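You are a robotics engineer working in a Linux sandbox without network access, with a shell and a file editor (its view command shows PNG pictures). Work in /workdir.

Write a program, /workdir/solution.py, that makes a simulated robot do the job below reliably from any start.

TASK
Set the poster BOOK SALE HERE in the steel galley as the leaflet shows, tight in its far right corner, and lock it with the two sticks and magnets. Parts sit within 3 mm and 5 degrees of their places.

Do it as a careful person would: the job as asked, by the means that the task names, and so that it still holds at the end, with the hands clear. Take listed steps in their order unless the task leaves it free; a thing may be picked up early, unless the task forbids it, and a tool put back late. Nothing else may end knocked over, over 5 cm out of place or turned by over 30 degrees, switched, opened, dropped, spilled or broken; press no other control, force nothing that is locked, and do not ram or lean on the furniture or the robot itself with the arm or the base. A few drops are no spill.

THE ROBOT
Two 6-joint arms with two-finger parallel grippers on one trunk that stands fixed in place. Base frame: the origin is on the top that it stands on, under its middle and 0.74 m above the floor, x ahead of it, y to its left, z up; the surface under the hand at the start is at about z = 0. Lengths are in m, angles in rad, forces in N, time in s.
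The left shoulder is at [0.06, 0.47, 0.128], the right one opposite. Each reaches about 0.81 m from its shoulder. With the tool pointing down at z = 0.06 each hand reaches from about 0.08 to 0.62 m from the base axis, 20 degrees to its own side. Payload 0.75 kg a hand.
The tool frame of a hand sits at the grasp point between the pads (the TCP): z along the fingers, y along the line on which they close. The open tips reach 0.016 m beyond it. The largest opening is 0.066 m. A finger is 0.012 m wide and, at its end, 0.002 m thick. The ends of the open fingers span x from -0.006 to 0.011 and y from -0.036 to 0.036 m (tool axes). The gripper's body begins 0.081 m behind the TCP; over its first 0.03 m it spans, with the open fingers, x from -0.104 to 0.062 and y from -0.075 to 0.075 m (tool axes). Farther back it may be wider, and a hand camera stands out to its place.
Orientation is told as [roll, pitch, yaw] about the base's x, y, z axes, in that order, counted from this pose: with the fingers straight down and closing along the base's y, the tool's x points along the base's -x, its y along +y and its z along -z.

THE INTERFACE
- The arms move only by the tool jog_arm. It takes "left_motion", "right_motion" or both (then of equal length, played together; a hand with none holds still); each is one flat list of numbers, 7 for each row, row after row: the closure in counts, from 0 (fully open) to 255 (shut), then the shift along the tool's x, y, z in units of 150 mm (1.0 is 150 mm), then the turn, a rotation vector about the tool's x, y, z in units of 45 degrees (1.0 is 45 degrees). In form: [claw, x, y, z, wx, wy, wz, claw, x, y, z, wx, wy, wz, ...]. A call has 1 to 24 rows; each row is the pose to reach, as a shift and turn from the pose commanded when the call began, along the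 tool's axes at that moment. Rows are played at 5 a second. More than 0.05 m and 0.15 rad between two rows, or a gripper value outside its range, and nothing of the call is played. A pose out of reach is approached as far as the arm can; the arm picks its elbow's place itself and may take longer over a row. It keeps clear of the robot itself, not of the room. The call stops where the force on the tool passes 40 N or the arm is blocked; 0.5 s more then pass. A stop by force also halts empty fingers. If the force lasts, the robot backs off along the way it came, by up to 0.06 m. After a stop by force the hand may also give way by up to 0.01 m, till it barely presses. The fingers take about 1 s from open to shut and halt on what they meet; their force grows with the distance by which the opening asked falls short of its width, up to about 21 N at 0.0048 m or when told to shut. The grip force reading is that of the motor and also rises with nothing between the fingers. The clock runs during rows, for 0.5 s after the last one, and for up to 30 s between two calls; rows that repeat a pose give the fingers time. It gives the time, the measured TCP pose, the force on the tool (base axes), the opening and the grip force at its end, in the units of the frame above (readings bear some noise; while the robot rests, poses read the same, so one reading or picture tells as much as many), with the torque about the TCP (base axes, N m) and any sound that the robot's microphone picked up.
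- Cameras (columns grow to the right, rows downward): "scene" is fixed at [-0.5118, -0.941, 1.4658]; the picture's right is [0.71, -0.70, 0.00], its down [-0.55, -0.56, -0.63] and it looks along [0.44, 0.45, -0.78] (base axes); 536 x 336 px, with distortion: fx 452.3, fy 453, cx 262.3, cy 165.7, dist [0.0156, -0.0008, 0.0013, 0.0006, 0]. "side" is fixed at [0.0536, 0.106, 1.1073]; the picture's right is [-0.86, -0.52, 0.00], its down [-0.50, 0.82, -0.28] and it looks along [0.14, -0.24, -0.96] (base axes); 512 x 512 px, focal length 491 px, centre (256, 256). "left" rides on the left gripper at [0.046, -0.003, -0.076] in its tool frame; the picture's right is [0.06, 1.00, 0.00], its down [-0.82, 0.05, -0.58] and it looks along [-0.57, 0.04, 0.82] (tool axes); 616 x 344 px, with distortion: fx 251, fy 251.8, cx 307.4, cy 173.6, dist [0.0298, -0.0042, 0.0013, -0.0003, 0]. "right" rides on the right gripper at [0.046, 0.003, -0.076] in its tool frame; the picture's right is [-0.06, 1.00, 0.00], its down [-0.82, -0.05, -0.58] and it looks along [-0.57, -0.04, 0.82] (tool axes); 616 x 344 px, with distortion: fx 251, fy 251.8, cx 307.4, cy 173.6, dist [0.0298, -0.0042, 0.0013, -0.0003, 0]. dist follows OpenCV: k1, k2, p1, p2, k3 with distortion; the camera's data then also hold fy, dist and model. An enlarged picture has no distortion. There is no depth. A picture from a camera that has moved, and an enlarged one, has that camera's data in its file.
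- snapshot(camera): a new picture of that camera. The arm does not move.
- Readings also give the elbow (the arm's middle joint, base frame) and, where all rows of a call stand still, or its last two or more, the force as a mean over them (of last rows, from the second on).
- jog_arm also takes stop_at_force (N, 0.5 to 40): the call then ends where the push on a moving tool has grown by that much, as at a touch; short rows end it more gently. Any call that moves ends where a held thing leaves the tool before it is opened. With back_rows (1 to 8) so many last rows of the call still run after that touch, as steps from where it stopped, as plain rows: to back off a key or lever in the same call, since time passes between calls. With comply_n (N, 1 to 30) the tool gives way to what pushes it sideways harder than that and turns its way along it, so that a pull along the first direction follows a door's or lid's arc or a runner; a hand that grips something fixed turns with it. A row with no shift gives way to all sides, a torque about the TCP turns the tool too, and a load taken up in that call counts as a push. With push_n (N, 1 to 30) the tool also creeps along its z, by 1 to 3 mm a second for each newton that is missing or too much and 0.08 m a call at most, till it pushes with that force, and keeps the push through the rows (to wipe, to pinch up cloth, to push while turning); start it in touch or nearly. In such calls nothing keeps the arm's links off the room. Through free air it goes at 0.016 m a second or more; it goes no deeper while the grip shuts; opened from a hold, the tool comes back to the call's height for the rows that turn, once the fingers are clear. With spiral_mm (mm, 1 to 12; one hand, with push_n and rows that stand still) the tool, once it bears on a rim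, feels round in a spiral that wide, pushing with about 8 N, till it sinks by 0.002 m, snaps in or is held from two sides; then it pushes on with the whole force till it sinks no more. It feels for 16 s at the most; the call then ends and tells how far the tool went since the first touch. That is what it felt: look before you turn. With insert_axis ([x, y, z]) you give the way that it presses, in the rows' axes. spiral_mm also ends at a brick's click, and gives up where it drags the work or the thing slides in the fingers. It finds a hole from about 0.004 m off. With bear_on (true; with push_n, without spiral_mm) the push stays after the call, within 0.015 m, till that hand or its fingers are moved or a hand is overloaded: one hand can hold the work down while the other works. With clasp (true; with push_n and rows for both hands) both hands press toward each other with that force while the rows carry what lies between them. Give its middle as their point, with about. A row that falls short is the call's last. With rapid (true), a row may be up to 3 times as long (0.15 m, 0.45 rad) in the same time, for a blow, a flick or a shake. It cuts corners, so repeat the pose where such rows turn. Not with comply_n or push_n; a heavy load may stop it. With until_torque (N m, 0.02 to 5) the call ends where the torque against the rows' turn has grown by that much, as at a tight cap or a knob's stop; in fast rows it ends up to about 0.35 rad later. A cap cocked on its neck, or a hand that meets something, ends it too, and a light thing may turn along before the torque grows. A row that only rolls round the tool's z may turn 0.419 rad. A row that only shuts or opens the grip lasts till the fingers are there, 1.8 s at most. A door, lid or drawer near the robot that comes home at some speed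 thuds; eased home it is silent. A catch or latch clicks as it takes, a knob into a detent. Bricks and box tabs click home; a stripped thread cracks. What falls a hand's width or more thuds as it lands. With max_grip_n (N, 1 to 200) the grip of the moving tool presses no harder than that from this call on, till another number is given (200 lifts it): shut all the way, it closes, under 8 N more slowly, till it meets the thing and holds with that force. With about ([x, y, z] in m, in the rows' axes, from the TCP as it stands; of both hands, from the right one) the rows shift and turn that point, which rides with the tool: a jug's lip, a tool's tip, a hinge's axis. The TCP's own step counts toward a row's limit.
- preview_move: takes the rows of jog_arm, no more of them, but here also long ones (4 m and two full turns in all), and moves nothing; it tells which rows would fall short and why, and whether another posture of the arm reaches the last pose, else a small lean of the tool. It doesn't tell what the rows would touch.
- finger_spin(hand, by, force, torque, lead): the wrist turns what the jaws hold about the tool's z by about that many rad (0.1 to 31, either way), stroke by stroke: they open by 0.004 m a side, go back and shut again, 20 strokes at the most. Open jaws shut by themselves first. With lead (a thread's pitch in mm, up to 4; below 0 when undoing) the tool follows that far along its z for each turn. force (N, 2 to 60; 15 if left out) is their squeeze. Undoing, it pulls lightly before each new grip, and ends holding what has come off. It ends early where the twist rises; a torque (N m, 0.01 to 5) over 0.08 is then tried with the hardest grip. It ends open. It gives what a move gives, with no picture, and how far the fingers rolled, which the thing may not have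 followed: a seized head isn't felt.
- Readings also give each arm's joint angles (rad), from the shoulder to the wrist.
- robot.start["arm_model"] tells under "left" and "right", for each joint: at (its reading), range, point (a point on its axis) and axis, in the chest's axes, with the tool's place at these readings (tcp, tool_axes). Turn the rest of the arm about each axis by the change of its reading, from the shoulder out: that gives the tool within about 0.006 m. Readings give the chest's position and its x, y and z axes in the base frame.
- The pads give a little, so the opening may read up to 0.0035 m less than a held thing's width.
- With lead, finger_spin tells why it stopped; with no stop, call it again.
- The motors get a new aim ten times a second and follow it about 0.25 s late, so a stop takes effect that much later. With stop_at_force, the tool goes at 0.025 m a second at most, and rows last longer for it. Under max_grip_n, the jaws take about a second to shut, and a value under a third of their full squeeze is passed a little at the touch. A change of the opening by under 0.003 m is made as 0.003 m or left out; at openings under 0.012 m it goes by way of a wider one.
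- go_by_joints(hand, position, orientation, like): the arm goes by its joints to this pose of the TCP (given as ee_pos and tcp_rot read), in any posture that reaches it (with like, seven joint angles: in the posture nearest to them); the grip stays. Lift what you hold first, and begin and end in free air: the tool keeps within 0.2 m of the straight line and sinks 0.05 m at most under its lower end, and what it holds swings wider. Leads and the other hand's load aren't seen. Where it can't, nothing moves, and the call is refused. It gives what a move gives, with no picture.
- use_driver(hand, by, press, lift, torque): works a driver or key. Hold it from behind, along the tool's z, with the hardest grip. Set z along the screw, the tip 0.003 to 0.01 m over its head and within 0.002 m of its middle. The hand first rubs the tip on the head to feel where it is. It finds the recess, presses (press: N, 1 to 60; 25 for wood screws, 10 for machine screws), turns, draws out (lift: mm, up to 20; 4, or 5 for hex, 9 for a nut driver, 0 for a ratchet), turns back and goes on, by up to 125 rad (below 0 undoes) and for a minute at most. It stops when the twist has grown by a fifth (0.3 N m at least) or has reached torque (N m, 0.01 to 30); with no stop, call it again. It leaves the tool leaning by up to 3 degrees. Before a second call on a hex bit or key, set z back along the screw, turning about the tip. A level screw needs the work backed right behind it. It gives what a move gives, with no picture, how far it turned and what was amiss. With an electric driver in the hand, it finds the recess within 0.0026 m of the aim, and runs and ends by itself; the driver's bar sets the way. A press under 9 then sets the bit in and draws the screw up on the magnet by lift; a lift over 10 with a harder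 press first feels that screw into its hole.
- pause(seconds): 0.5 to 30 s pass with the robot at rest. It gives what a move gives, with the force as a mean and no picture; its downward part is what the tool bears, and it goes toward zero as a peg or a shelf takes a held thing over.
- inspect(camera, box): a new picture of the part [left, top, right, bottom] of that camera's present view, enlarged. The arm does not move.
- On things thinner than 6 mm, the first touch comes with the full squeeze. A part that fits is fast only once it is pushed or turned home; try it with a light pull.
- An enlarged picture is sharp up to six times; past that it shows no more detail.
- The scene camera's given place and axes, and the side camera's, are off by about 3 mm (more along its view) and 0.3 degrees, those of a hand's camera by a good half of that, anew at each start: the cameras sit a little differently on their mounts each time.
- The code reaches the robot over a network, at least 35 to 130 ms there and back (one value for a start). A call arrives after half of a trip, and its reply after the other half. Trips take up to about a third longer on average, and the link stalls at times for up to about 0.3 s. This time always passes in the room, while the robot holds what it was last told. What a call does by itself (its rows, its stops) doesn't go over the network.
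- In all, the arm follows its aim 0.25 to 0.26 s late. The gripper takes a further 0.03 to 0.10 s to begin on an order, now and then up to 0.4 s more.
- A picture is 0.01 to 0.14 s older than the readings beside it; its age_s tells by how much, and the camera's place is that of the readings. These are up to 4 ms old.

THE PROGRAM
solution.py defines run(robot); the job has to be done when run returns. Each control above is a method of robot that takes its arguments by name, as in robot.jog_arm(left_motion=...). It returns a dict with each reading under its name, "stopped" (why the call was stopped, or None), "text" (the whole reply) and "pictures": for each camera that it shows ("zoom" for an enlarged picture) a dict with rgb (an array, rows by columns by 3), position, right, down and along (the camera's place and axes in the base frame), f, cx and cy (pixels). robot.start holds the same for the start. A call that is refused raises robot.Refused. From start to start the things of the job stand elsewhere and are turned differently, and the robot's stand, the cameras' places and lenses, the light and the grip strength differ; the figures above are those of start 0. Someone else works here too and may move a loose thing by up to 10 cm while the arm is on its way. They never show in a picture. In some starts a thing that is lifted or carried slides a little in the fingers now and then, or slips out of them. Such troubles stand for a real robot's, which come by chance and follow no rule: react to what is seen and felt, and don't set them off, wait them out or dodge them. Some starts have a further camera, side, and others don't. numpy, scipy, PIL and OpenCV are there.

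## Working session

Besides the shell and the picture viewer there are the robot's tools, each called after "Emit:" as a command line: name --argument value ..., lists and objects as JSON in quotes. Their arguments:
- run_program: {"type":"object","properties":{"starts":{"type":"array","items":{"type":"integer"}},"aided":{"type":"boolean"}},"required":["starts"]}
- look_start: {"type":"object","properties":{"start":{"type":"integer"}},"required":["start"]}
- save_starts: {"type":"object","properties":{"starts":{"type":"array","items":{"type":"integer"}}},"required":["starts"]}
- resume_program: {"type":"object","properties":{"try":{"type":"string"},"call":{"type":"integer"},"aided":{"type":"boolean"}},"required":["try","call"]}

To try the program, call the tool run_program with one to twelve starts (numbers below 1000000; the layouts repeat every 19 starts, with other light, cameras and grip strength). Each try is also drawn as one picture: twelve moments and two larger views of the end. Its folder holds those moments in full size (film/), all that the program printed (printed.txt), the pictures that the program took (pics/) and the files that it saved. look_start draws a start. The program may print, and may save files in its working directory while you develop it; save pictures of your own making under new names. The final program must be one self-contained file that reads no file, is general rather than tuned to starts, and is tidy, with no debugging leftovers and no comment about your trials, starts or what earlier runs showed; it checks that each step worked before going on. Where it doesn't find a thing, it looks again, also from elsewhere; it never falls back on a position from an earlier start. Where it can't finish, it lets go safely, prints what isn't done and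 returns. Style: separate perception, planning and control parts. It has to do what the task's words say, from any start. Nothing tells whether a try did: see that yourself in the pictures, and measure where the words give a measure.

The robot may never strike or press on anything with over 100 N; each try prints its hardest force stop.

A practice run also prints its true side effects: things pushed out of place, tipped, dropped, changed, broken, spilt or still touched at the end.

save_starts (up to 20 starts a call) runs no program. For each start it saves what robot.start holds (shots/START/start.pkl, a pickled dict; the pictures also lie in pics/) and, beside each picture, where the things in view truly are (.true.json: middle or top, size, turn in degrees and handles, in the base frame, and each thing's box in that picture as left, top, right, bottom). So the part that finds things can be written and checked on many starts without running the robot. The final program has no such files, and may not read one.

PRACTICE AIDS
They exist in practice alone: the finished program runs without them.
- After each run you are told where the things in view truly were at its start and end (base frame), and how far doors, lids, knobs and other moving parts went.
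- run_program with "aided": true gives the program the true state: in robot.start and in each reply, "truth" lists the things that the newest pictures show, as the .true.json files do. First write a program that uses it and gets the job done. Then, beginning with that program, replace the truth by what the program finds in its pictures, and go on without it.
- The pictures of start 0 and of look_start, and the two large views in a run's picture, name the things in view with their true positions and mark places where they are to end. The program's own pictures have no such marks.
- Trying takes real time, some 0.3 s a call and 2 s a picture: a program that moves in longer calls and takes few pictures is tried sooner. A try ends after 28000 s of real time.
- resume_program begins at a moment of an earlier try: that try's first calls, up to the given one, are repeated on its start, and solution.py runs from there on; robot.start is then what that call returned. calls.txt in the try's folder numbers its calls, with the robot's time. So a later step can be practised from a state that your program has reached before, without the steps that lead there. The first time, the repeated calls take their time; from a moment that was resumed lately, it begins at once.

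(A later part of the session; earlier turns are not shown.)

```bash
cd /workdir; cat src/3_shapes.py; cat mg.py; cat lg.sh ev.sh
```

```text
# Materials, and their shares of red, green and blue.
TABLE, BOARD, WOOD, INK, STEEL, BLUE, YELLOW, RED, BROWN = range(9)
CHROMA = np.array([[.388, .342, .270], [.280, .383, .337], [.405, .349, .246], [.330, .337, .333], [.313, .338, .349],
                   [.200, .317, .483], [.464, .395, .141], [.630, .195, .175], [.445, .311, .244]])

SKIN = 2.5 * MM


def glyph_rings(letter):
    return [np.array([p.split(",") for p in ring.split()], float) for ring in GLYPHS[letter].split("/")]


def paint(rings, cell, half):
    """Filled rings as a square picture of 2 half + 1 cells; rows run along y."""
    size = 4 * (2 * half + 1)
    image = np.zeros((size, size), np.uint8)
    cv2.fillPoly(image, [((ring / cell * 4 + size / 2 - 0.5) * 16).round().astype(np.int32) for ring in rings], 255,
                 shift=4)
    return cv2.resize(image, None, fx=0.25, fy=0.25, interpolation=cv2.INTER_AREA).astype(np.float32) / 255


class Shape:
    """A rigid thing made of boxes, with sample points along its edges.

    An edge sample is a point, the edge's direction and the normals of the two faces that meet there.
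    The core is a set of points that lie SKIN deep under the surface; ups are the directions that can
    point up while it rests on level ground.
    """

    def __init__(self, material, boxes, letter=None, has_edge=lambda point, axis: True, sole=None):
        self.material, self.letter = material, letter
        self.boxes = self.solids = np.array(boxes, float) * MM
        self.faces = [(box, material) for box in self.boxes]
        self.ups = np.vstack([np.eye(3), -np.eye(3)])
        edges = [e for box in self.boxes for e in self._box_edges(box) if has_edge(e[0] / MM, e[1])]
        relief = []
        if letter:
            top = self.boxes[0, 1, 2]
            relief = [e for ring in glyph_rings(letter) for e in self._relief_edges(ring * MM, top, top + 3 * MM)]
            self.solids = self.boxes + [[0, 0, 0], [0, 0, 3 * MM]]
            self.stencil = paint(glyph_rings(letter), 0.25, 80) > 0.5
        if sole:
            self.faces.append((np.array(sole) * MM, STEEL))
            self.solids = np.array([(self.faces[-1][0][0], self.boxes[0, 1]), *self.boxes[1:]])
        self.edges = np.array(edges + relief)
        self.is_ink = np.arange(len(self.edges)) >= len(edges)
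        self.corners = np.vstack([box_corners(box) for box in self.solids])
        self.size = np.ptp(self.corners, axis=0)
        self.core = np.vstack([box_surface(box + [[SKIN], [-SKIN]], 6 * MM) for box in self.solids
                               if (box[1] - box[0]).min() > 2 * SKIN] or [self.corners])
        self.is_bar = len(boxes) == 1 and 0.1 < self.size[0] < 0.2

    def inked(self, xy):
        column, row = np.clip(xy / (0.25 * MM) + 80.5, 0, 160).astype(int)
        return self.stencil[row, column]

    @staticmethod
    def _box_edges(box):
        for a in range(3):
            b, c = (a + 1) % 3, (a + 2) % 3
            count = max(2, int((box[1, a] - box[0, a]) / (3 * MM)))
            count = min(count, 12 + count // 3)
            for i, j, share in itertools.product((0, 1), (0, 1), (np.arange(count) + 0.8) / (count + 0.6)):
                point = box[0] + share * (box[1] - box[0])
                point[b], point[c] = box[i, b], box[j, c]
                yield point, np.eye(3)[a], (2 * i - 1) * np.eye(3)[b], (2 * j - 1) * np.eye(3)[c]

    @staticmethod
    def _relief_edges(ring, foot, top):
        ring = np.vstack([ring, ring[:1]])
        run = np.r_[0, np.cumsum(norm(np.diff(ring, axis=0), axis=1))]

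        def at(s):
            return np.array([np.interp(s % run[-1], run, ring[:, 0]), np.interp(s % run[-1], run, ring[:, 1]), 0])

        for s in np.arange(MM, run[-1], 2 * MM):
            along = at(s + MM) - at(s - MM)
            if norm(along) > 1.93 * MM:
                outward = np.cross(unit(along), EZ)
                yield at(s) + foot * EZ, unit(along), -EZ, outward
                yield at(s) + top * EZ, unit(along), EZ, outward


def bar(material, length, width, height):
    half = np.array([length, width, height]) / 2
    return Shape(material, [(-half, half)])


# Parts have their origin in their middle and z up; a letter's top is toward y, and the fingers close along y.
SHAPES = {letter: Shape(WOOD, [((-15, -21, -11.5), (15, 21, 8.5))], letter) for letter in GLYPHS}
SHAPES["strip"] = bar(BROWN, 120, 8, 16)
SHAPES["side stick"] = bar(BLUE, 140, 20, 16)
SHAPES["foot stick"] = bar(YELLOW, 118, 20, 16)
SHAPES["magnet"] = Shape(RED, [((-20, -11, -12), (20, 11, -2)), ((-14.5, -3.7, -2), (14.5, 3.7, 13.6))],
                         has_edge=lambda point, axis: abs(point[0]) > 15 or abs(point[1]) > 4 or point[2] > 0,
                         sole=((-20, -11, -14), (20, 11, -12)))
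SHAPES["magnet"].ups = unit(np.array([EZ, EY, -EY, EX, -EX, (0, 16, -7), (0, -16, -7)]))

# The galley has its origin on its floor in the far right corner, the board in the middle of its top.
WIDTH, DEPTH, WALL, WALL_HEIGHT = 192, 212, 4, 16
BOARD_Z, FLOOR_Z = 9 * MM, 13 * MM


def galley_has_edge(point, axis):
    if point[2] > 0.1:
        return True
    return point[2] > -0.1 and axis[2] == 0 and point[0] < 0.1 and -0.1 < point[1] < WIDTH + 0.1


GALLEY = Shape(STEEL, [((0, -WALL, 0), (WALL, WIDTH + WALL, WALL_HEIGHT)), ((-DEPTH, -WALL, 0), (0, 0, WALL_HEIGHT)),
                       ((-DEPTH, WIDTH, 0), (0, WIDTH + WALL, WALL_HEIGHT)),
                       ((-DEPTH, -WALL, -4), (WALL, WIDTH + WALL, 0))], has_edge=galley_has_edge)
CHOCKS = Shape(WOOD, [((x, y, -4), (x + dx, y + dy, 2)) for x, y, dx, dy in (
    (WALL, -WALL - 8, 8, 34), (WALL, WIDTH + WALL - 26, 8, 34), (WALL - 26, -WALL - 8, 26, 8),
    (WALL - 26, WIDTH + WALL, 26, 8), (-DEPTH - 8, -WALL - 8, 8, 34), (-DEPTH - 8, WIDTH + WALL - 26, 8, 34),
    (-DEPTH, -WALL - 8, 26, 8), (-DEPTH, WIDTH + WALL, 26, 8))])
BOARD_SHAPE = Shape(BOARD, [((-150, -421, -1), (150, 421, 0))], has_edge=lambda point, axis: point[2] > -0.1)
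BOARD_FROM_GALLEY = frame(p=np.array([-79, WIDTH / 2, -4]) * MM)
LEAFLET_GAP, LEAFLET_LEAN = 20 * MM, 30 * DEG  # how far behind the board a leaflet stands, and how it leans back

# The hand, in the tool frame. A finger is three convex pieces, with y counted outward from its pad.
FULL_GAP = 66 * MM
FINGERTIP = np.array([3.3, 0, 16]) * MM
FINGER_SECTIONS = [((-1.7, 8.4), (0, 1.6), 16), ((-18.6, 21), (4.3, 23.5), -33), ((-23, 22.5), (5, 24.5), -39),
                   ((-27, 30), (5.5, 25.5), -47), ((-27, 30), (6, 26), -55), ((-20, 22), (6, 26), -62),
                   ((-20, 22), (6, 26), -73)]
FINGER_RINGS = np.array([[(x, y, z) for x in xs for y in ys] for xs, ys, z in FINGER_SECTIONS]) * MM
HAND_BOXES = np.array([((-25, -75, -111), (31, 75, -73)), ((-110, -28, -160), (0, 28, -81)),
                       ((30, -14, -100), (62, 14, -66)), ((-45, -45, -220), (45, 45, -111))]) * MM

# The robot's own fixed parts, as upright cylinders: x, y, radius, height.
COLUMNS = np.array([(0, 0, 47, 90), (0, 0, 28, 1200), (60, 470, 110, 30), (60, -470, 110, 30),
                    (60, 470, 92, 260), (60, -470, 92, 260)]) * MM


def on_both_fingers(points, gap):
    return [(points + gap / 2 * EY) * [1, side, 1] for side in (1, -1)]


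class Body:
    """A shape at a pose; cov is that pose's covariance."""

    def __init__(self, kind, T, cov=None, shape=None):
        self.kind, self.T, self.cov = kind, T, cov
        self.shape = shape or SHAPES[kind]
        self.score = 0.0  # the share of its edges that the latest picture showed where expected
        self.belief = 0.0  # the evidence for this pose against one that looks much the same
        self.sharpest = 0.0  # the sharpness of the best picture that has shown it

    @property
    def centre(self):
        return self.T[:3, 3]

    def corners(self):
        return apply(self.T, self.shape.corners)

    def distance(self, points):
        """The least distance from the points to the body, the galley's floor aside; below zero inside it."""
        local, least = apply(inv(self.T), points), np.inf
        for box in self.shape.solids[self.shape.solids[:, 1, 2] > 0 if self.kind == "galley" else ...]:
            beyond = np.maximum(box[0] - local, local - box[1])
            least = (norm(np.maximum(beyond, 0), axis=1) + np.minimum(beyond.max(1), 0)).min(initial=least)
        return least

    @property
    def up(self):
        """Of the shape's directions that can point up, the one that most nearly does."""
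        return self.shape.ups[(self.shape.ups @ self.T[2, :3]).argmax()]

    @property
    def is_tumbled(self):
        return self.up[2] < 0.9

    def squared(self):
        """The pose turned the least so that the body rests on one of its faces."""
        return frame(turn_toward(self.T[:3, :3] @ self.up, EZ) @ self.T[:3, :3], self.centre)

    def adopt(self, other):
        self.T, self.cov, self.score = other.T, other.cov, other.score
# mg.py runs... : every set-down of a magnet in the galley
import sys,re,numpy as np
def vec(s): return np.array(s.split(),float)
for d in sys.argv[1:]:
    L=open(d+'/log.txt').read().split('\n'); plan=''; 
    for i,l in enumerate(L):
        if ' plan ' in l: plan=l
        if 'magnet' in plan.split('cost')[0] and 'RECOVER' in l and 'force' in l and 'plan None' not in L[i-1]: print(d[5:],l[:14],'   FORCE STOP in',plan.split(']')[1][:40], '| last:',L[i-1].split('] ',1)[1][:100])
        if 'magnet FETCH' in plan and ' F gap' in l:
            lo=re.search(r'miss \[([^\]]*)\]',L[i-1]); m=re.search(r'miss \[([^\]]*)\]',l)
            pre=[x for x in L[:i] if ' look ' in x][-1]; post=[x for x in L[i:] if ' look ' in x][0]
            f0,f1=[vec(re.search(r'fix \[([^\]]*)\]',x).group(1)) for x in (pre,post)]
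            ld=re.search(r'load \[([^\]]*)\]',pre)
            print(d[5:],l[:14],plan.split('plan the ')[1][:4],'low',vec(lo.group(1)),'end',vec(m.group(1)),'dfix',(f1-f0).round(1),'->',post.split(';')[-2])
#!/bin/bash
# lg.sh run from to : condensed log
grep -v "follow\|grip" runs/$1/log.txt | sed 's/ cpu [0-9.]*//; s/ t[0-9]*\]/]/; s/letter //; s/  */ /g' | awk -v a=$2 -v b=$3 '{n=substr($2,2)+0; if(n>=a&&n<=b)print}' | cut -c1-${4:-230}
#!/bin/bash
# ev.sh run [from to] : only unusual events
grep -v "follow\|grip" runs/$1/log.txt | sed 's/ cpu [0-9.]*//; s/letter //; s/  */ /g' | awk -v a=${2:-0} -v b=${3:-9999} '{n=substr($2,2)+0; if(n>=a&&n<=b)print}' | grep "GONE\|NEW\|RECOVER\|None" | sed 's/fix \[[^]]*\] [0-9.]* //; s/|.*//' | cut -c1-${4:-260}
```

```bash
cd /workdir; cat src/5_scene.py; cat build.py; ls runs | tail -20
```

```text
# ======================================================================================
# Perception: the scene, from many pictures
# ======================================================================================

@dataclass
class Shot:
    """A hand camera's picture, with the joint readings and the finger gap that go with it."""
    picture: dict
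    model: ArmModel
    q: np.ndarray
    gap: float

    def view(self):
        view = View(self.picture, self.model.mount, self.gap)
        view.T = self.model.true_pose(self.q) @ self.model.mount
        return view


class Scene:
    """What is known of the galley, the board, the leaflet and the loose parts."""

    def __init__(self):
        self.galley = self.board = None
        self.leaflet = []
        self.parts = []
        self.lost = []  # parts that have left their places and have not been found again
        self.wanted = None  # the kind of part that is being searched for

    def set_galley(self, T):
        self.galley = Body("galley", T, shape=GALLEY)
        self.board = Body("board", T @ BOARD_FROM_GALLEY, shape=BOARD_SHAPE)

    def chocks(self):
        return Body("chocks", self.galley.T, shape=CHOCKS)

    def fixtures(self):
        return [self.galley, self.chocks(), self.board]

    def obstacles(self, *but):
        fixed = [self.galley, self.chocks(), *self.leaflet] if self.galley else []
        return fixed + [part for part in self.parts if part not in but]

    def level(self, points, margin=0.0):
        """The height of the ground under points; the board and the galley count margin wider."""
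        on_board = (np.abs(apply(inv(self.board.T), points)[..., :2]) < BOARD_SHAPE.size[:2] / 2 + margin).all(-1)
        return np.where(self.in_galley(points, margin), FLOOR_Z, np.where(on_board, BOARD_Z, 0.0))

    def in_galley(self, points, margin=0.0):
        local = apply(inv(self.galley.T), points)[..., :2] - np.array([-DEPTH, WIDTH]) * MM / 2
        return (np.abs(local) < np.array([DEPTH, WIDTH]) * MM / 2 + margin).all(-1)

    def around(self, *but):
        return [part for part in self.parts if part not in but] + self.fixtures()

    def clashes(self, part, others):
        """Whether the part would have to reach into another one or into the galley's wall."""
        points = apply(part.T, part.shape.core)
        return any(other.distance(points) < -1.5 * MM for other in others
                   if other is self.galley or (other in self.parts and norm(other.centre - part.centre) < 0.15))

    def laid_flat(self, part):
        """The part's pose set square on the ground, if it nearly is so and all on one level; else None."""
        T = part.squared()
        corners = apply(T, part.shape.corners)
        levels = np.r_[self.level(corners, 2 * MM), self.level(corners, -2 * MM)]
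        if self.in_galley(part.centre, -3 * MM) and self.in_galley(corners, 3 * MM).all():
            levels = np.array([FLOOR_Z])
        sink = corners[:, 2].min() - levels[0]
        doubt = np.sqrt(np.diag(part.cov))
        lift = np.abs((part.corners() - corners)[:, 2]).max()
        if np.ptp(levels) == 0 and abs(sink) < 2.5 * MM + 2 * doubt[2] and lift < 2.5 * MM + doubt[2]:
            return shifted(T, -sink * EZ)
        return None

    def expectation(self, part):
        """Where a part is expected in a new picture: mean and covariance."""
        flat = self.laid_flat(part)
        if flat is None:
            return part.T, part.cov + spread(1, 1, 1, 1)
        keep, drift = np.array([1, 1, 0, 0, 0, 1]), 0.15 if self.in_galley(part.centre) else 1
        return flat, part.cov * np.outer(keep, keep) + spread(drift, 0.2, 0.4, drift)

    def disturb(self, points):
        """Notes that the hand has worked at these points, so that the parts about them may have shifted."""
        for part in self.parts:
            distance = norm(part.corners()[:, None] - points, axis=2).min()
            shift = 1.5 if distance < 0.04 else 0.5 * (distance < 0.2)
            part.cov = part.cov + spread(shift, 0, 0, shift)

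    def doubt_everything(self):
        for part in self.parts:
            part.cov = part.cov + spread(2, 0, 0, 2)

    def observe(self, view, hints=()):
        """Fits the camera and the parts in its view; drops parts that are gone and adds new ones."""
        shares = {part: view.share_seen(part, self.around(part)) for part in self.parts
                  if view.pixels_per_mm(part.centre) > 0.6}
        shares = {part: share for part, share in shares.items() if share > 0.2}
        for part in self._track(view, shares):
            sharpness = view.sharpness(part.centre)
            if sharpness > min(0.6, 0.9 * part.sharpest) and shares[part] > 0.5:
                self._check(view, part, shares[part])
                part.sharpest = max(part.sharpest, sharpness)
        self.discover(view, hints)

    def _track(self, view, shares):
        """Fits the camera and the parts together; a part follows the picture as far as that can be trusted."""
        near, fitted = list(shares), []
        expected = [self.expectation(part) for part in near]
        biases = [self._bias(view, part) / shares[part] for part in near]
        for part, (mean, _) in zip(near, expected):
            part.T = mean
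        galley, board = (Body(body.kind, body.T, shape=body.shape) for body in (self.galley, self.board))
        prior = block_diag(spread(2, 2, 0.3, 0.3), spread(0.01, 0.01, 0.01, 0.01), spread(1, 0.1, 0.01, 0.2),
                           *[cov + bias for (_, cov), bias in zip(expected, biases)])
        rest = [part for part in self.parts if part not in near] + [self.chocks()]
        result = fit(view, [galley, board, *near], rest, (12, 8, 5, 3), prior)
        for i, (part, (mean, cov), bias) in enumerate(zip(near, expected, biases), 2):
            change, part.score = offset(part.T, mean), result.score[i]
            gain = cov @ np.linalg.inv(cov + bias) * np.clip(4 * part.score - 1.6, 0, 1)
            if part.score > 0.65 and change @ np.linalg.solve(cov + bias, change) > 16:
                part.cov = result.covs[i] + bias
            else:
                part.T, part.cov = moved(mean, gain @ change), cov - gain @ (cov + bias - result.covs[i]) @ gain.T
            if result.count[i] > 15:
                fitted.append(part)
        return fitted

    @staticmethod
    def _bias(view, part):
        """How far off one picture may put a part; a magnet's rounded fin misleads when it is seen from the side."""
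        slant = unit(view.eye - part.centre) @ part.T[:3, 1] * (part.kind == "magnet" and not part.is_tumbled)
        return spread(1, 0.1, 0.1, 1) * 0.2 / view.sharpness(part.centre) ** 3 * (1 + (slant / 0.2) ** 4)

    def _check(self, view, part, share):
        """Makes sure that a part in clear view is where, what and which way up it is thought to be."""
        others, flat = self.around(part), self.laid_flat(part) is not None
        slack = 0.15 * (flat and self.in_galley(part.centre))  # close neighbours blur a part's edges
        if part.score < 0.7 - slack or not flat:
            self._seek(view, part, others)
        legible = part.shape.letter and not part.is_tumbled
        if part.score < 0.5:
            likeness = READER.correlation(view, part) if legible else view.colour_share(part, others) - 0.15
            likeness *= bool(legible or part.shape.is_bar or slack)
            if part.score < 0.5 - slack and likeness < 0.6 - slack:
                self.lose(part)
        elif part.shape.letter and part.is_tumbled:
            if identify_block(view, part.centre, others):
                self.lose(part)
        elif legible:
            if share > 0.8 and view.sharpness(part.centre) > 0.9:
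                self._proofread(view, part)
                if part.kind in ("S", "H") and not self.in_galley(part.centre):
                    self._weigh(view, part, part.T @ planar((0, 0, 0), np.pi), others)
        elif part.shape.is_bar:
            kept, slid = (Body(part.kind, part.T, self.expectation(part)[1]) for _ in range(2))
            if slide_to_ends(view, slid, others, 60 * MM) and not self.clashes(slid, others):
                if fit_alone(view, slid, others, 1) > 1.5 * fit_alone(view, kept, others, 1) + 1.5:
                    part.adopt(slid)
            if part.belief < 2:
                self._weigh(view, part, self._rolled(part), others)

    def _seek(self, view, part, others):
        """Searches farther for the part's pose."""
        free = Body(part.kind, part.T, spread(6, 8, 10, 8))
        fit_alone(view, free, others, 5)
        starts = [free.T, part.T, self._rolled(part)] if part.shape.is_bar else [free.T]
        best = max((self.rested(view, Body(part.kind, T), others) for T in starts),
                   key=lambda way: self._merit(way, others))
        margin = 0.02 if self.laid_flat(part) is None else 0.2 if self.in_galley(part.centre) else 0.1
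        if best.score > 0.55 and self._merit(best, others) > max(self._merit(part, others) + margin, 0.4):
            part.adopt(best)

    def _merit(self, part, others):
        """How likely a fitted pose is: lying flat is the rule, and neither hovering nor sharing room is possible."""
        merit = part.score - 0.5 * self.clashes(part, others)
        if self.laid_flat(part) is not None:
            return merit + 0.1 + 0.05 * (not part.is_tumbled)
        return merit - np.clip(abs(clearance(part, others)) / (20 * MM) - 0.1, 0, 0.3)

    def rested(self, view, part, others):
        """The part slid along its line of sight onto the ground, flat or as it leans, whichever fits better."""
        ray = (part.centre - view.eye) / (view.eye[2] - part.centre[2])
        T = part.squared()
        depth = apply(T, part.shape.corners)[:, 2].min() - self.level(part.centre)
        flat = Body(part.kind, shifted(T, depth * ray), spread(4, 0.2, 0.4, 4))
        leaning = Body(part.kind, shifted(part.T, clearance(part, others) * ray), spread(4, 1.5, 5, 4))
        for way in (flat, leaning):
            fit_alone(view, way, others, 3)
        return max(flat, leaning, key=lambda way: self._merit(way, others))

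    @staticmethod
    def _proofread(view, block):
        match, letter, pose = READER.read(view, block.T, 0)[0]
        if match > max(0.7, READER.correlation(view, block) + 0.08):
            block.kind, block.shape, block.T = letter, SHAPES[letter], pose

    def _rolled(self, bar):
        """A lying bar stood up, or a standing one laid down."""
        T = max((bar.T @ frame(expm(roll * DEG * EX)) for roll in (90, -90)), key=lambda T: T[2, 2])
        corners = apply(T, bar.shape.corners)
        return shifted(T, (self.level(corners) - corners[:, 2]).max() * EZ)

    def _weigh(self, view, part, rival, others):
        """Gathers evidence between the part's pose and a rival one, and keeps the likelier."""
        ways = [Body(part.kind, T, spread(2, 2, 2, 1)) for T in (part.T, rival)]
        for way in ways:
            way.T, way.cov = self.expectation(way)
            fit_alone(view, way, others, 3 * part.shape.is_bar)
        if not self.clashes(ways[1], others):
            part.belief += (ways[0].score - ways[1].score) * view.pixels_per_mm(part.centre) ** 2
        if part.belief < 0:
            part.adopt(ways[1])
            part.belief = -part.belief

    def lose(self, part):
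        if part in self.parts:
            self.parts.remove(part)
        self.lost.append(part)

    def discover(self, view, hints):
        """Adds the parts that show at the hinted poses, where lost parts were, or anywhere else."""
        for hint in [*hints, *self.lost]:
            if view.sharpness(hint.centre) > 0.6 and view.share_seen(hint, self.around()) > 0.5:
                self._admit(view, self.rested(view, hint, self.around()), 0.8)
        found = find_blocks(view, self.parts, self.fixtures())
        for part in found + find_coloured(view, self.parts + found + [self.chocks()], [self.galley, self.board]):
            ways = (part, self.rested(view, part, self.around()))
            part = max(ways, key=lambda way: self._merit(way, self.around()))
            self._admit(view, part, 0.75 if self.in_galley(part.centre) else 0.45)
        letter = next((kind for kind in [part.kind for part in self.lost] + [self.wanted] if kind in GLYPHS), None)
        block = letter and find_tumbled(view, letter, self.around(), self.board)
        if block and view.sharpness(block.centre) > 0.7:
            self._admit(view, self.rested(view, block, self.around()), 0.75)

    def _admit(self, view, part, least):
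        printed = any((np.abs(apply(inv(sheet.T), part.centre) - sheet.shape.boxes[0].mean(0))
                       < sheet.shape.size / 2 + [0, 0, 0.1]).all() for sheet in self.leaflet)
        if printed or self.clashes(part, self.around()) or self._merit(part, self.around()) < least:
            return
        part.sharpest = view.sharpness(part.centre)
        self.parts.append(part)
        alike = [other for other in self.lost if other.kind == part.kind]
        if alike:
            self.lost.remove(min(alike, key=lambda other: norm(other.centre - part.centre)))

    def measure_load(self, view, tool, load):
        """Fits the held part, whose pose is told in the tool frame, and hides it from later fits."""
        axes, others, best = block_diag(tool[:3, :3], tool[:3, :3]), self.around(), None
        for shift, turn in ((0, 0), (0, 12), (0, -12), (8, 0), (-8, 0), (0, 25), (0, -25), (0, 40), (0, -40)):
            slip = frame(expm(turn * DEG * EY), FINGERTIP + shift * MM * EX) @ frame(p=-FINGERTIP)
            doubt = np.r_[np.array([4, 0.7, 2]) * MM, np.array([1, 5 if best else 1.5, 1]) * DEG]
            body = Body(load.kind, tool @ slip @ load.T, axes @ np.diag(doubt ** 2) @ axes.T)
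            if body.shape.is_bar:
                slide_to_ends(view, body, others, 20 * MM)
            fit_alone(view, body, others, 3)
            if best is None or body.score > max(best.score + 0.15, 0.65):
                best = body
            if best.score > 0.72:
                break
        load.score = best.score
        if best.score > 0.55:
            load.T = inv(tool) @ best.T
        view.free &= 1 - cv2.dilate(view.silhouette([Body(load.kind, tool @ load.T)]), np.ones((9, 9), np.uint8))

    def find_leaflet(self, views):
        """Notes the stretch of the board's far side behind which paper stands."""
        slope = self.board.T @ frame(expm(LEAFLET_LEAN * EY), (BOARD_SHAPE.size[0] / 2 + LEAFLET_GAP, 0, -BOARD_Z))
        run = np.arange(-0.47, 0.47, 0.01)
        points = apply(slope, [[(0, y, z) for z in (0.02, 0.03, 0.04, 0.05)] for y in run])
        votes = np.zeros(len(run))
        for view in views:
            pixels = view.project(points)
            r, _, b = np.moveaxis(view.sample(pixels), -1, 0)
            seen = view.sees(pixels) & (np.abs(points[..., 1] - view.eye[1]) < 0.5 * view.eye[2])
            votes += (seen * np.where(r - b < 0.2 * r, 1, -1)).sum(1)
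        paper = run[np.convolve(np.sign(votes), np.ones(7), "same") > 2]
        if len(paper):
            box = np.array([(0, paper[0] - 0.03, 0), (0.25, paper[-1] + 0.03, 0.31)]) / MM
            self.leaflet = [Body("leaflet", slope, shape=Shape(TABLE, [box]))]


class Calibration:
    """Kalman filter over the errors of both arms' joint readings and the poses of the galley and the board."""

    PLANAR = np.eye(6)[:, [0, 1, 5]]

    def __init__(self, scene, models):
        self.scene, self.models = scene, models
        joints = np.r_[np.array([1, 1, 1, 2.5, 2.5, 2.5]) * DEG, np.full(6, 0.004)]
        self.cov = np.diag(np.r_[joints, joints, 0.03, 0.03, 0.1, 0.015, 0.015, 0.05] ** 2)
        self.cov[24:, 24:] += np.kron([[0, 1], [1, 1]], self.cov[24:27, 24:27])

    def add(self, shot, reaches, correction=np.eye(4), shifts=((0, 0),)):
        """Learns from a picture, if enough of its edges are found; gives how many are, and how many should be.

        The fit starts from the picture's pose so corrected, and from that pose shifted where it fails.
        """
        scene, model, q, view = self.scene, shot.model, shot.q, shot.view()
        first, means = 12 * self.models.index(model), [view.T, scene.galley.T, scene.board.T]
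        J = model.jacobian(model.true_angles(q), view.eye)
        H = np.zeros((18, 30))
        H[:6, first:first + 12] = np.c_[J, J * (q - model.zero)]
        H[6:, 24:] = block_diag(self.PLANAR, self.PLANAR)
        prior = H @ self.cov @ H.T + block_diag(spread(1, 1, 0.15, 0.15), *[spread(0.02, 0.02, 0.01, 0.01)] * 2)
        best = None
        for x, y in shifts:
            bodies = [Body(body.kind, body.T, shape=body.shape) for body in (scene.galley, scene.board)]
            view.T = shifted(correction @ means[0], (x * MM, y * MM, 0))
            result = fit(view, bodies, [scene.chocks(), *scene.parts], reaches, prior, means)
            result.share = result.count @ result.score / max(result.count.sum(), 40)
            result.change = np.concatenate([offset(thing.T, mean) for thing, mean in zip([view, *bodies], means)])
            best = result if best is None or result.share > best.share else best
            if best.share > 0.72:
                break
        if best.share > 0.58:
            gain = self.cov @ H.T @ np.linalg.inv(prior)
            change = gain @ best.change
            self.cov = self.cov - gain @ (prior - best.cov) @ gain.T
            for i, each in enumerate(self.models):
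                each.errors = each.errors + change[12 * i:12 * i + 12]
            scene.galley.T = moved(scene.galley.T, self.PLANAR @ change[24:27])
            scene.board.T = moved(scene.board.T, self.PLANAR @ change[27:])
        return best.count @ best.score, best.count.sum()


def calibrate(scene, surveys):
    """Learns the arms' errors and the galley's pose from each arm's shots; tells whether the result fits them."""
    models = [shots[0].model for shots in surveys]
    shifts = sorted(itertools.product((0, 16, -16), repeat=2), key=norm)
    for first in (0, 2, 3, 6):
        for model in models:
            model.errors = np.zeros(12)
        calibration, scene.galley = Calibration(scene, models), None
        for shots in surveys:
            for shot in shots[first:] + shots[:first]:
                if shot.model.errors.any():
                    calibration.add(shot, (16, 10, 6, 3, 3), shifts=shifts[:5])
                    continue
                galley, quality = find_galley([shot.view()])
                if quality > 0.3:
                    if scene.galley is None:
                        scene.set_galley(galley)
                    calibration.add(shot, (24, 16, 10, 6, 3, 3), scene.galley.T @ inv(galley), shifts)
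        if all(model.errors.any() for model in models):
            calibration = Calibration(scene, models)
            edges = [np.sum([calibration.add(shot, (6, 4, 3)) for shot in shots], 0) for shots in surveys]
            if all(found > 0.7 * expected for found, expected in edges):
                return True
    return False
import glob,sys,os
src=''.join(open(f).read() for f in sorted(glob.glob('/workdir/src/[0-9]*.py')))
open('/workdir/prog.py','w').write(src)
if len(sys.argv)>1:
    if sys.argv[1]=='final': open('/workdir/solution.py','w').write(src)
    else: open('/workdir/solution.py','w').write(src+'\n\n'+''.join(open('/workdir/dbg/'+a+'.py').read() for a in sys.argv[1:]))
012_start6
012_start7
012_start8
012_start9
013_start0
013_start1
013_start10
013_start11
014_start1
014_start11
014_start13
014_start15
014_start16
014_start17
014_start18
014_start19
014_start21
014_start23
014_start33
014_start9
```

```bash
cd /workdir; python mg.py runs/014_* | cut -c1-220; cat dbg/full.py | head -120
```

```text
014_start1 [512 p123 t921 foot low [ 0.1  0.6 -1.1] end [-1.7 -1.8  4.7] dfix [-0.2 -0.3 -0.1] ->  magn -0.1 -0.6 0.0 s0.83
014_start1 [619 p141 t112 side low [ 0.1  0.1 -0.8] end [0.5 1.3 4.9] dfix [-0.2  0.2 -0.8] ->  magn -0.2 -0.1 0.0 s0.81
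014_start11 [573 p146 t992 foot low [-0.5 -0.7 -1.1] end [-1.3 -0.3  3.5] dfix [-0.1  0.5  0. ] ->  magn -0.0 -1.2 -0.3 s0.77
014_start11 [590 p149 t102 side low [-0.1  0.5  0.1] end [0.8 4.5 4.6] dfix [ 0.2 -1.   0.2] ->  magn 0.3 0.5 -1.4 s0.70
014_start13 [536 p129 t986 foot low [0.3 2.1 3.1] end [-2.5  4.6  8.3] dfix [-0.4  0.6  0.1] ->  magn -0.1 -0.3 -0.0 s0.79
014_start13 [557 p133 t102 side low [-0.6  0.3 -0.3] end [0.3 3.  4.7] dfix [ 0.3  0.1 -0.5] ->  magn 1.4 -0.0 -0.1 s0.82
014_start15 [507 p122 t910 foot low [-0.4  0.4  0.4] end [-2.3  0.1  3.7] dfix [-0.1 -0.1 -0.3] ->  magn -0.2 2.1 -0.1 s0.72
014_start15 [520 p124 t928 foot low [-0.8  0.3  0.3] end [-2.1 -0.4  2.5] dfix [-0.4  0.6 -0.6] ->  magn -0.2 0.2 -0.3 s0.74
014_start15 [538 p127 t960 side low [-0.   0.3 -0.6] end [0.8 1.6 3.5] dfix [ 0.4  0.2 -0.5] ->  magn 1.0 0.4 -0.6 s0.78
014_start16 [579 p136 t106 foot low [0.3 0.6 0.6] end [-2.3  0.6  3.7] dfix [ 0.1  0.5 -0.3] ->  magn 0.1 -1.2 -0.3 s0.75
014_start16 [597 p139 t109 side low [ 0.7 -0.9 -0.9] end [0.8 1.5 4.8] dfix [ 0.5 -0.1 -0.5] ->  magn 2.3 0.1 0.0 s0.90
014_start17 [541 p137 t990 foot low [-0.2 -0.9 -0.1] end [-0.7 -1.2  3.6] dfix [-0.6  0.5 -0.5] ->  magn -0.2 -1.6 -0.7 s0.71
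014_start17 [555 p139 t101 foot low [-0.2  0.1 -0.9] end [-0.9 -0.4  2.4] dfix [-0.2 -0.6 -0.4] ->  magn -0.4 -0.9 -0.1 s0.76
014_start17 [571 p142 t104    FORCE STOP in  plan the side magnet FETCH left cost 0. | last:    follow l [  0.2   1.9 -22.7] to [375.4  23.9  55.9] miss [-0.2  1.6 -0.7] rot 0.2  gap 7.1
014_start17 [581 p143 t105 side low [-0.4  0.8 -0.6] end [0.5 3.9 3.9] dfix [ 0.3 -0.1 -0.3] ->  magn 0.3 0.0 0.2 s0.88
014_start18 [501 p119 t903 foot low [-0.2 -1.  -0.4] end [-2.3  0.6  4.5] dfix [-0.4  0.4 -0.1] ->  magn 0.1 -1.6 0.0 s0.78
014_start18 [517 p121 t927 foot low [ 0.1 -0.1 -0.3] end [-2.3  0.2  2.2] dfix [-0.1  0.9 -0.1] ->  magn -0.1 0.3 0.1 s0.77
014_start18 [534 p124 t961 side low [-0.1  0.6 -0.3] end [0.6 2.6 5.2] dfix [ 0.1 -0.3 -0.4] ->  magn 1.4 -0.1 0.3 s0.81
014_start19 [578 p138 t104 foot low [-0.3 -0.7 -0. ] end [-3.4 -0.2  2.9] dfix [ 0.2  0.3 -0.3] ->  magn -0.1 0.2 0.1 s0.79
014_start19 [599 p141 t108 side low [-0.   0.5 -2. ] end [1.5 1.1 3.9] dfix [ 0.5  0.1 -0.7] ->  magn 1.5 0.0 0.1 s0.87
014_start21 [533 p127 t977 foot low [-0.4 -0.9  0.1] end [-1.6 -0.7  3.5] dfix [-0.  -0.4  0.1] ->  magn -0.1 -1.3 0.0 s0.81
014_start21 [569 p133 t104 side low [ 0.1  0.6 -1.2] end [1.7 5.4 3.5] dfix [ 3.  -2.1  0. ] ->  magn 4.2 0.0 0.3 s0.87
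014_start21 [590 p137 t108 side low [ 0.2 -0.3 -0.6] end [0.3 3.5 1.8] dfix [-0.2  0.   0.3] ->  magn -0.7 0.3 -1.1 s0.70
014_start23 [573 p153 t100 foot low [-0.9 -0.6 -0.4] end [-1.6 -0.3  2.7] dfix [0.5 0.3 0. ] ->  magn -0.1 1.4 0.1 s0.79
014_start23 [590 p156 t103 side low [ 0.8 -0.4  0.1] end [1.4 2.4 3.8] dfix [ 0.  -0.4 -0.5] ->  magn -0.2 0.4 -0.7 s0.84
014_start33 [615 p151 t107 foot low [ 0.3 -0.1 -1.4] end [-1.5  2.1  3.6] dfix [-0.3 -0.4 -0.7] ->  magn -1.2 1.0 0.6 s0.65
014_start33 [624 p153 t108    FORCE STOP in  plan the foot magnet PUSH right cost 0. | last:    follow r [ -0.   -0.2 -23.7] to [243.4 -71.7  18.4] miss [-0.1 -0.3  0.8] rot 0.2  gap 25.9
014_start33 [643 p157 t112 foot low [-0.5 -0.4 -0.4] end [-0.6  0.4  2. ] dfix [-0.3 -0.2  0. ] ->  magn -0.1 0.2 -0.2 s0.79
014_start33 [660 p160 t115 side low [-0.4  0.2 -0.3] end [1.5 0.4 5.2] dfix [ 0.4  0.1 -0.4] ->  magn 0.7 0.2 0.3 s0.81
014_start33 [676 p163 t118    FORCE STOP in  plan the side magnet PUSH left cost 1.9 | last:    follow l [ -0.4  -0.3 -22.9] to [372.6  42.8  18.1] miss [ 0.9 -0.4 -0.3] rot 0.2  gap 26.0
014_start33 [683 p164 t119    FORCE STOP in  plan the side magnet PUSH left cost 3.3 | last:    follow l [ -0.3   0.7 -24.6] to [372.6  42.2  18.1] miss [0.  1.1 0.9] rot 0.2  gap 26.0
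014_start33 [722 p173 t127 side low [ 0.4 -0.8  2.6] end [2.3 0.3 8.5] dfix [ 0.1  0.1 -0.4] ->  magn -0.1 0.2 0.4 s0.80
014_start9 [645 p141 t108 foot low [ 0.4  0.2 -1.1] end [-1.6  0.8  3.4] dfix [-0.1 -0.6 -0.2] ->  magn -0.0 1.8 -0.2 s0.78
014_start9 [666 p145 t112 foot low [-0.2  0.1 -0.8] end [-4.2  0.7  2.1] dfix [ 0.1  0.5 -0.2] ->  magn 0.1 4.9 0.1 s0.81
014_start9 [726 p160 t124 foot low [-1.  -0.1 -0.2] end [-3.5  1.   1.9] dfix [-0.5 -0.1 -0.5] ->  magn 0.1 2.7 0.0 s0.76
014_start9 [739 p162 t126 foot low [0.8 0.2 0.4] end [-3.8  0.8  2. ] dfix [ 0.  -0.8 -0.1] ->  magn 0.1 2.6 0.1 s0.84
014_start9 [810 p184 t140 foot low [-0.1  0.   0.1] end [-3.3  1.6  2.3] dfix [-0.4  0.2 -0.5] ->  magn 0.1 1.1 0.0 s0.80
014_start9 [845 p193 t147 side low [ 0.2  0.3 -1.3] end [1.2 1.3 4.4] dfix [-0.2  0.1 -0.4] ->  magn 2.3 0.2 -0.3 s0.76
014_start9 [868 p197 t151 side low [ 0.1 -0.2  1.2] end [1.  1.2 2.1] dfix [ 0.7 -0.1  0. ] ->  magn 1.2 0.4 -0.7 s0.81
LOOKS=open('looks.pkl','wb') if LOG else None
def desc(p): return "%s(%s y%.0f t%.0f s%.2f b%.1f)"%(p.kind," ".join("%.0f"%v for v in p.centre*1e3),yaw_of(p.T)/DEG,np.arccos(np.clip(p.T[2,2],-1,1))/DEG,p.score,p.belief)
def pack(p): return (p.kind,p.T,p.cov,p.belief,p.score,p.sharpest)
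_look=Job.look
def look(s,arm):
    sc=s.scene; before=list(sc.parts); t=_time.process_time()
    state=dict(pic=REC.npic,hand=arm.hand,parts=[pack(p) for p in sc.parts],galley=sc.galley.T,board=sc.board.T,leaflet=[(l.T,l.shape.boxes[0]) for l in sc.leaflet],load=s.load and pack(s.load),errors=arm.model.errors,mount=arm.model.mount,read_mount=arm.model.read_mount,gap=arm.gap)
    if LOOKS: _pk.dump(state,LOOKS); LOOKS.flush()
    L=s.load and s.load.T
    _look(s,arm)
    F=arm.model.local_fix; tip=apply(arm.pose,FINGERTIP)
    say('  look',arm.hand[0],'fix',(apply(F,tip)-tip)*1e3,'%.1f'%(norm(logm(F[:3,:3]))/DEG),'cpu %.1f'%(_time.process_time()-t),
        ('load %s %s s%.2f'%(offset(s.load.T,L)[:3]*1e3,offset(s.load.T,L)[3:]/DEG,s.load.score)) if s.load else '',
        *['GONE '+desc(p) for p in before if p not in sc.parts],*['NEW '+desc(p) for p in sc.parts if p not in before],
        '|',*['%s %.1f %.1f %.1f s%.2f;'%(k.kind[:4],*misfit(sc,k,p)[:2]*1e3,misfit(sc,k,p)[5]/DEG,p.score) for k,p in list(s.filled().items())[-3:]])
Job.look=look
_np=Job.next_plan
def next_plan(s):
    t=_time.process_time(); slot,p=_np(s); t='cpu %.1f'%(_time.process_time()-t)
    if p is None: say('plan',slot and slot.name,None)
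    elif type(p) is Look: say('plan',slot.name,'LOOK',p.arm.hand,'cost %.1f'%p.cost)
    elif isinstance(p,Push): say('plan',slot.name,'PUSH',p.arm.hand,'cost %.1f'%p.cost,p.direction,'gap %.0f lean %.0f'%(p.gap*1e3,np.arccos(-p.start[2,2])/DEG),[k.kind for k in p.parts],t)
    else: say('plan',slot.name,'FETCH' if p.tight else 'RELAY',p.arm.hand,'cost %.1f'%p.cost,desc(p.part),'w %.0f gap %.0f lean %.0f'%(p.grasp.width*1e3,p.gap*1e3,np.arcsin(-p.grasp.T[2,0])/DEG),t)
    return slot,p
Job.next_plan=next_plan
_survey=Job.survey
def survey(s):
    _survey(s); say('galley',s.scene.galley.centre*1e3,*[desc(p) for p in s.scene.parts])
Job.survey=survey
_rec=Job.recover
def recover(s):
    say('RECOVER',repr(getattr(s,'why',None))); _rec(s)
Job.recover=recover
_step=Job.step
def step(s):
    try: return _step(s)
    except Interrupted as e: s.why=str(e)[:200]; raise
Job.step=step
_grip=Arm.grip
def grip(s,gap):
    _grip(s,gap); say('   grip %.0f -> %.1f'%(gap*1e3,s.gap*1e3))
Arm.grip=grip
```

```bash
cd /workdir; ls runs/014_start9 runs/014_start9/film | head -40; grep -n "magnet" runs/014_start9/log.txt | grep " plan " | cut -c1-150 | head -40
```

```text
runs/014_start9:
calls.pkl
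calls.txt
film
film.png
log.txt
looks.pkl
pics
printed.txt
solution.py

runs/014_start9/film:
00_0s.png
01_51s.png
02_100s.png
03_161s.png
04_249s.png
05_351s.png
06_548s.png
07_714s.png
08_883s.png
09_1092s.png
10_1274s.png
11_1555s.png
648:[633 p139 t1062] plan the foot magnet FETCH right cost 0.8 magnet(421 -395 23 y123 t0 s0.88 b0.0) w 8 gap 32 lean -0 cpu 0.1
651:[635 p140 t1066] plan the foot magnet FETCH right cost 0.0 magnet(420 -395 23 y123 t0 s0.80 b0.0) w 8 gap 32 lean -0 cpu 0.1
670:[652 p143 t1096] plan the foot magnet FETCH right cost 2.8 magnet(268 -70 27 y90 t0 s0.69 b0.0) w 8 gap 16 lean -0 cpu 0.3
674:[655 p144 t1105] plan the foot magnet FETCH right cost 2.1 magnet(268 -69 27 y90 t0 s0.80 b0.0) w 8 gap 16 lean -0 cpu 0.2
734:[707 p157 t1210] plan the foot magnet FETCH right cost 2.9 magnet(268 -68 27 y90 t0 s0.87 b0.0) w 8 gap 16 lean -0 cpu 0.3
738:[710 p158 t1220] plan the foot magnet FETCH right cost 2.0 magnet(268 -67 27 y90 t0 s0.78 b0.0) w 8 gap 16 lean -0 cpu 0.2
760:[730 p161 t1247] plan the foot magnet FETCH right cost 2.1 magnet(268 -69 27 y90 t0 s0.76 b0.0) w 8 gap 16 lean -0 cpu 0.3
845:[798 p182 t1387] plan the foot magnet FETCH right cost 2.8 magnet(268 -69 27 y90 t0 s0.73 b0.0) w 8 gap 16 lean -0 cpu 0.3
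848:[800 p183 t1391] plan the foot magnet FETCH right cost 2.0 magnet(268 -69 27 y90 t0 s0.82 b0.0) w 8 gap 16 lean -0 cpu 0.2
886:[833 p191 t1448] plan the side magnet FETCH left cost 1.1 magnet(393 261 23 y97 t0 s0.86 b0.0) w 8 gap 32 lean -14 cpu 0.1
889:[835 p192 t1451] plan the side magnet FETCH left cost 0.4 magnet(393 259 23 y97 t0 s0.94 b0.0) w 8 gap 32 lean -14 cpu 0.1
906:[852 p195 t1488] plan the side magnet FETCH left cost 4.3 magnet(373 21 27 y180 t0 s0.79 b0.0) w 8 gap 16 lean -7 cpu 0.2
909:[855 p196 t1497] plan the side magnet FETCH left cost 3.5 magnet(373 21 27 y180 t0 s0.76 b0.0) w 8 gap 16 lean -7 cpu 0.1
944:[884 p203 t1546] plan the foot magnet LOOK right cost 0.7
```

```bash
cd /workdir; ./lg.sh 014_start9 630 900 260
```

```text
(no output)
```

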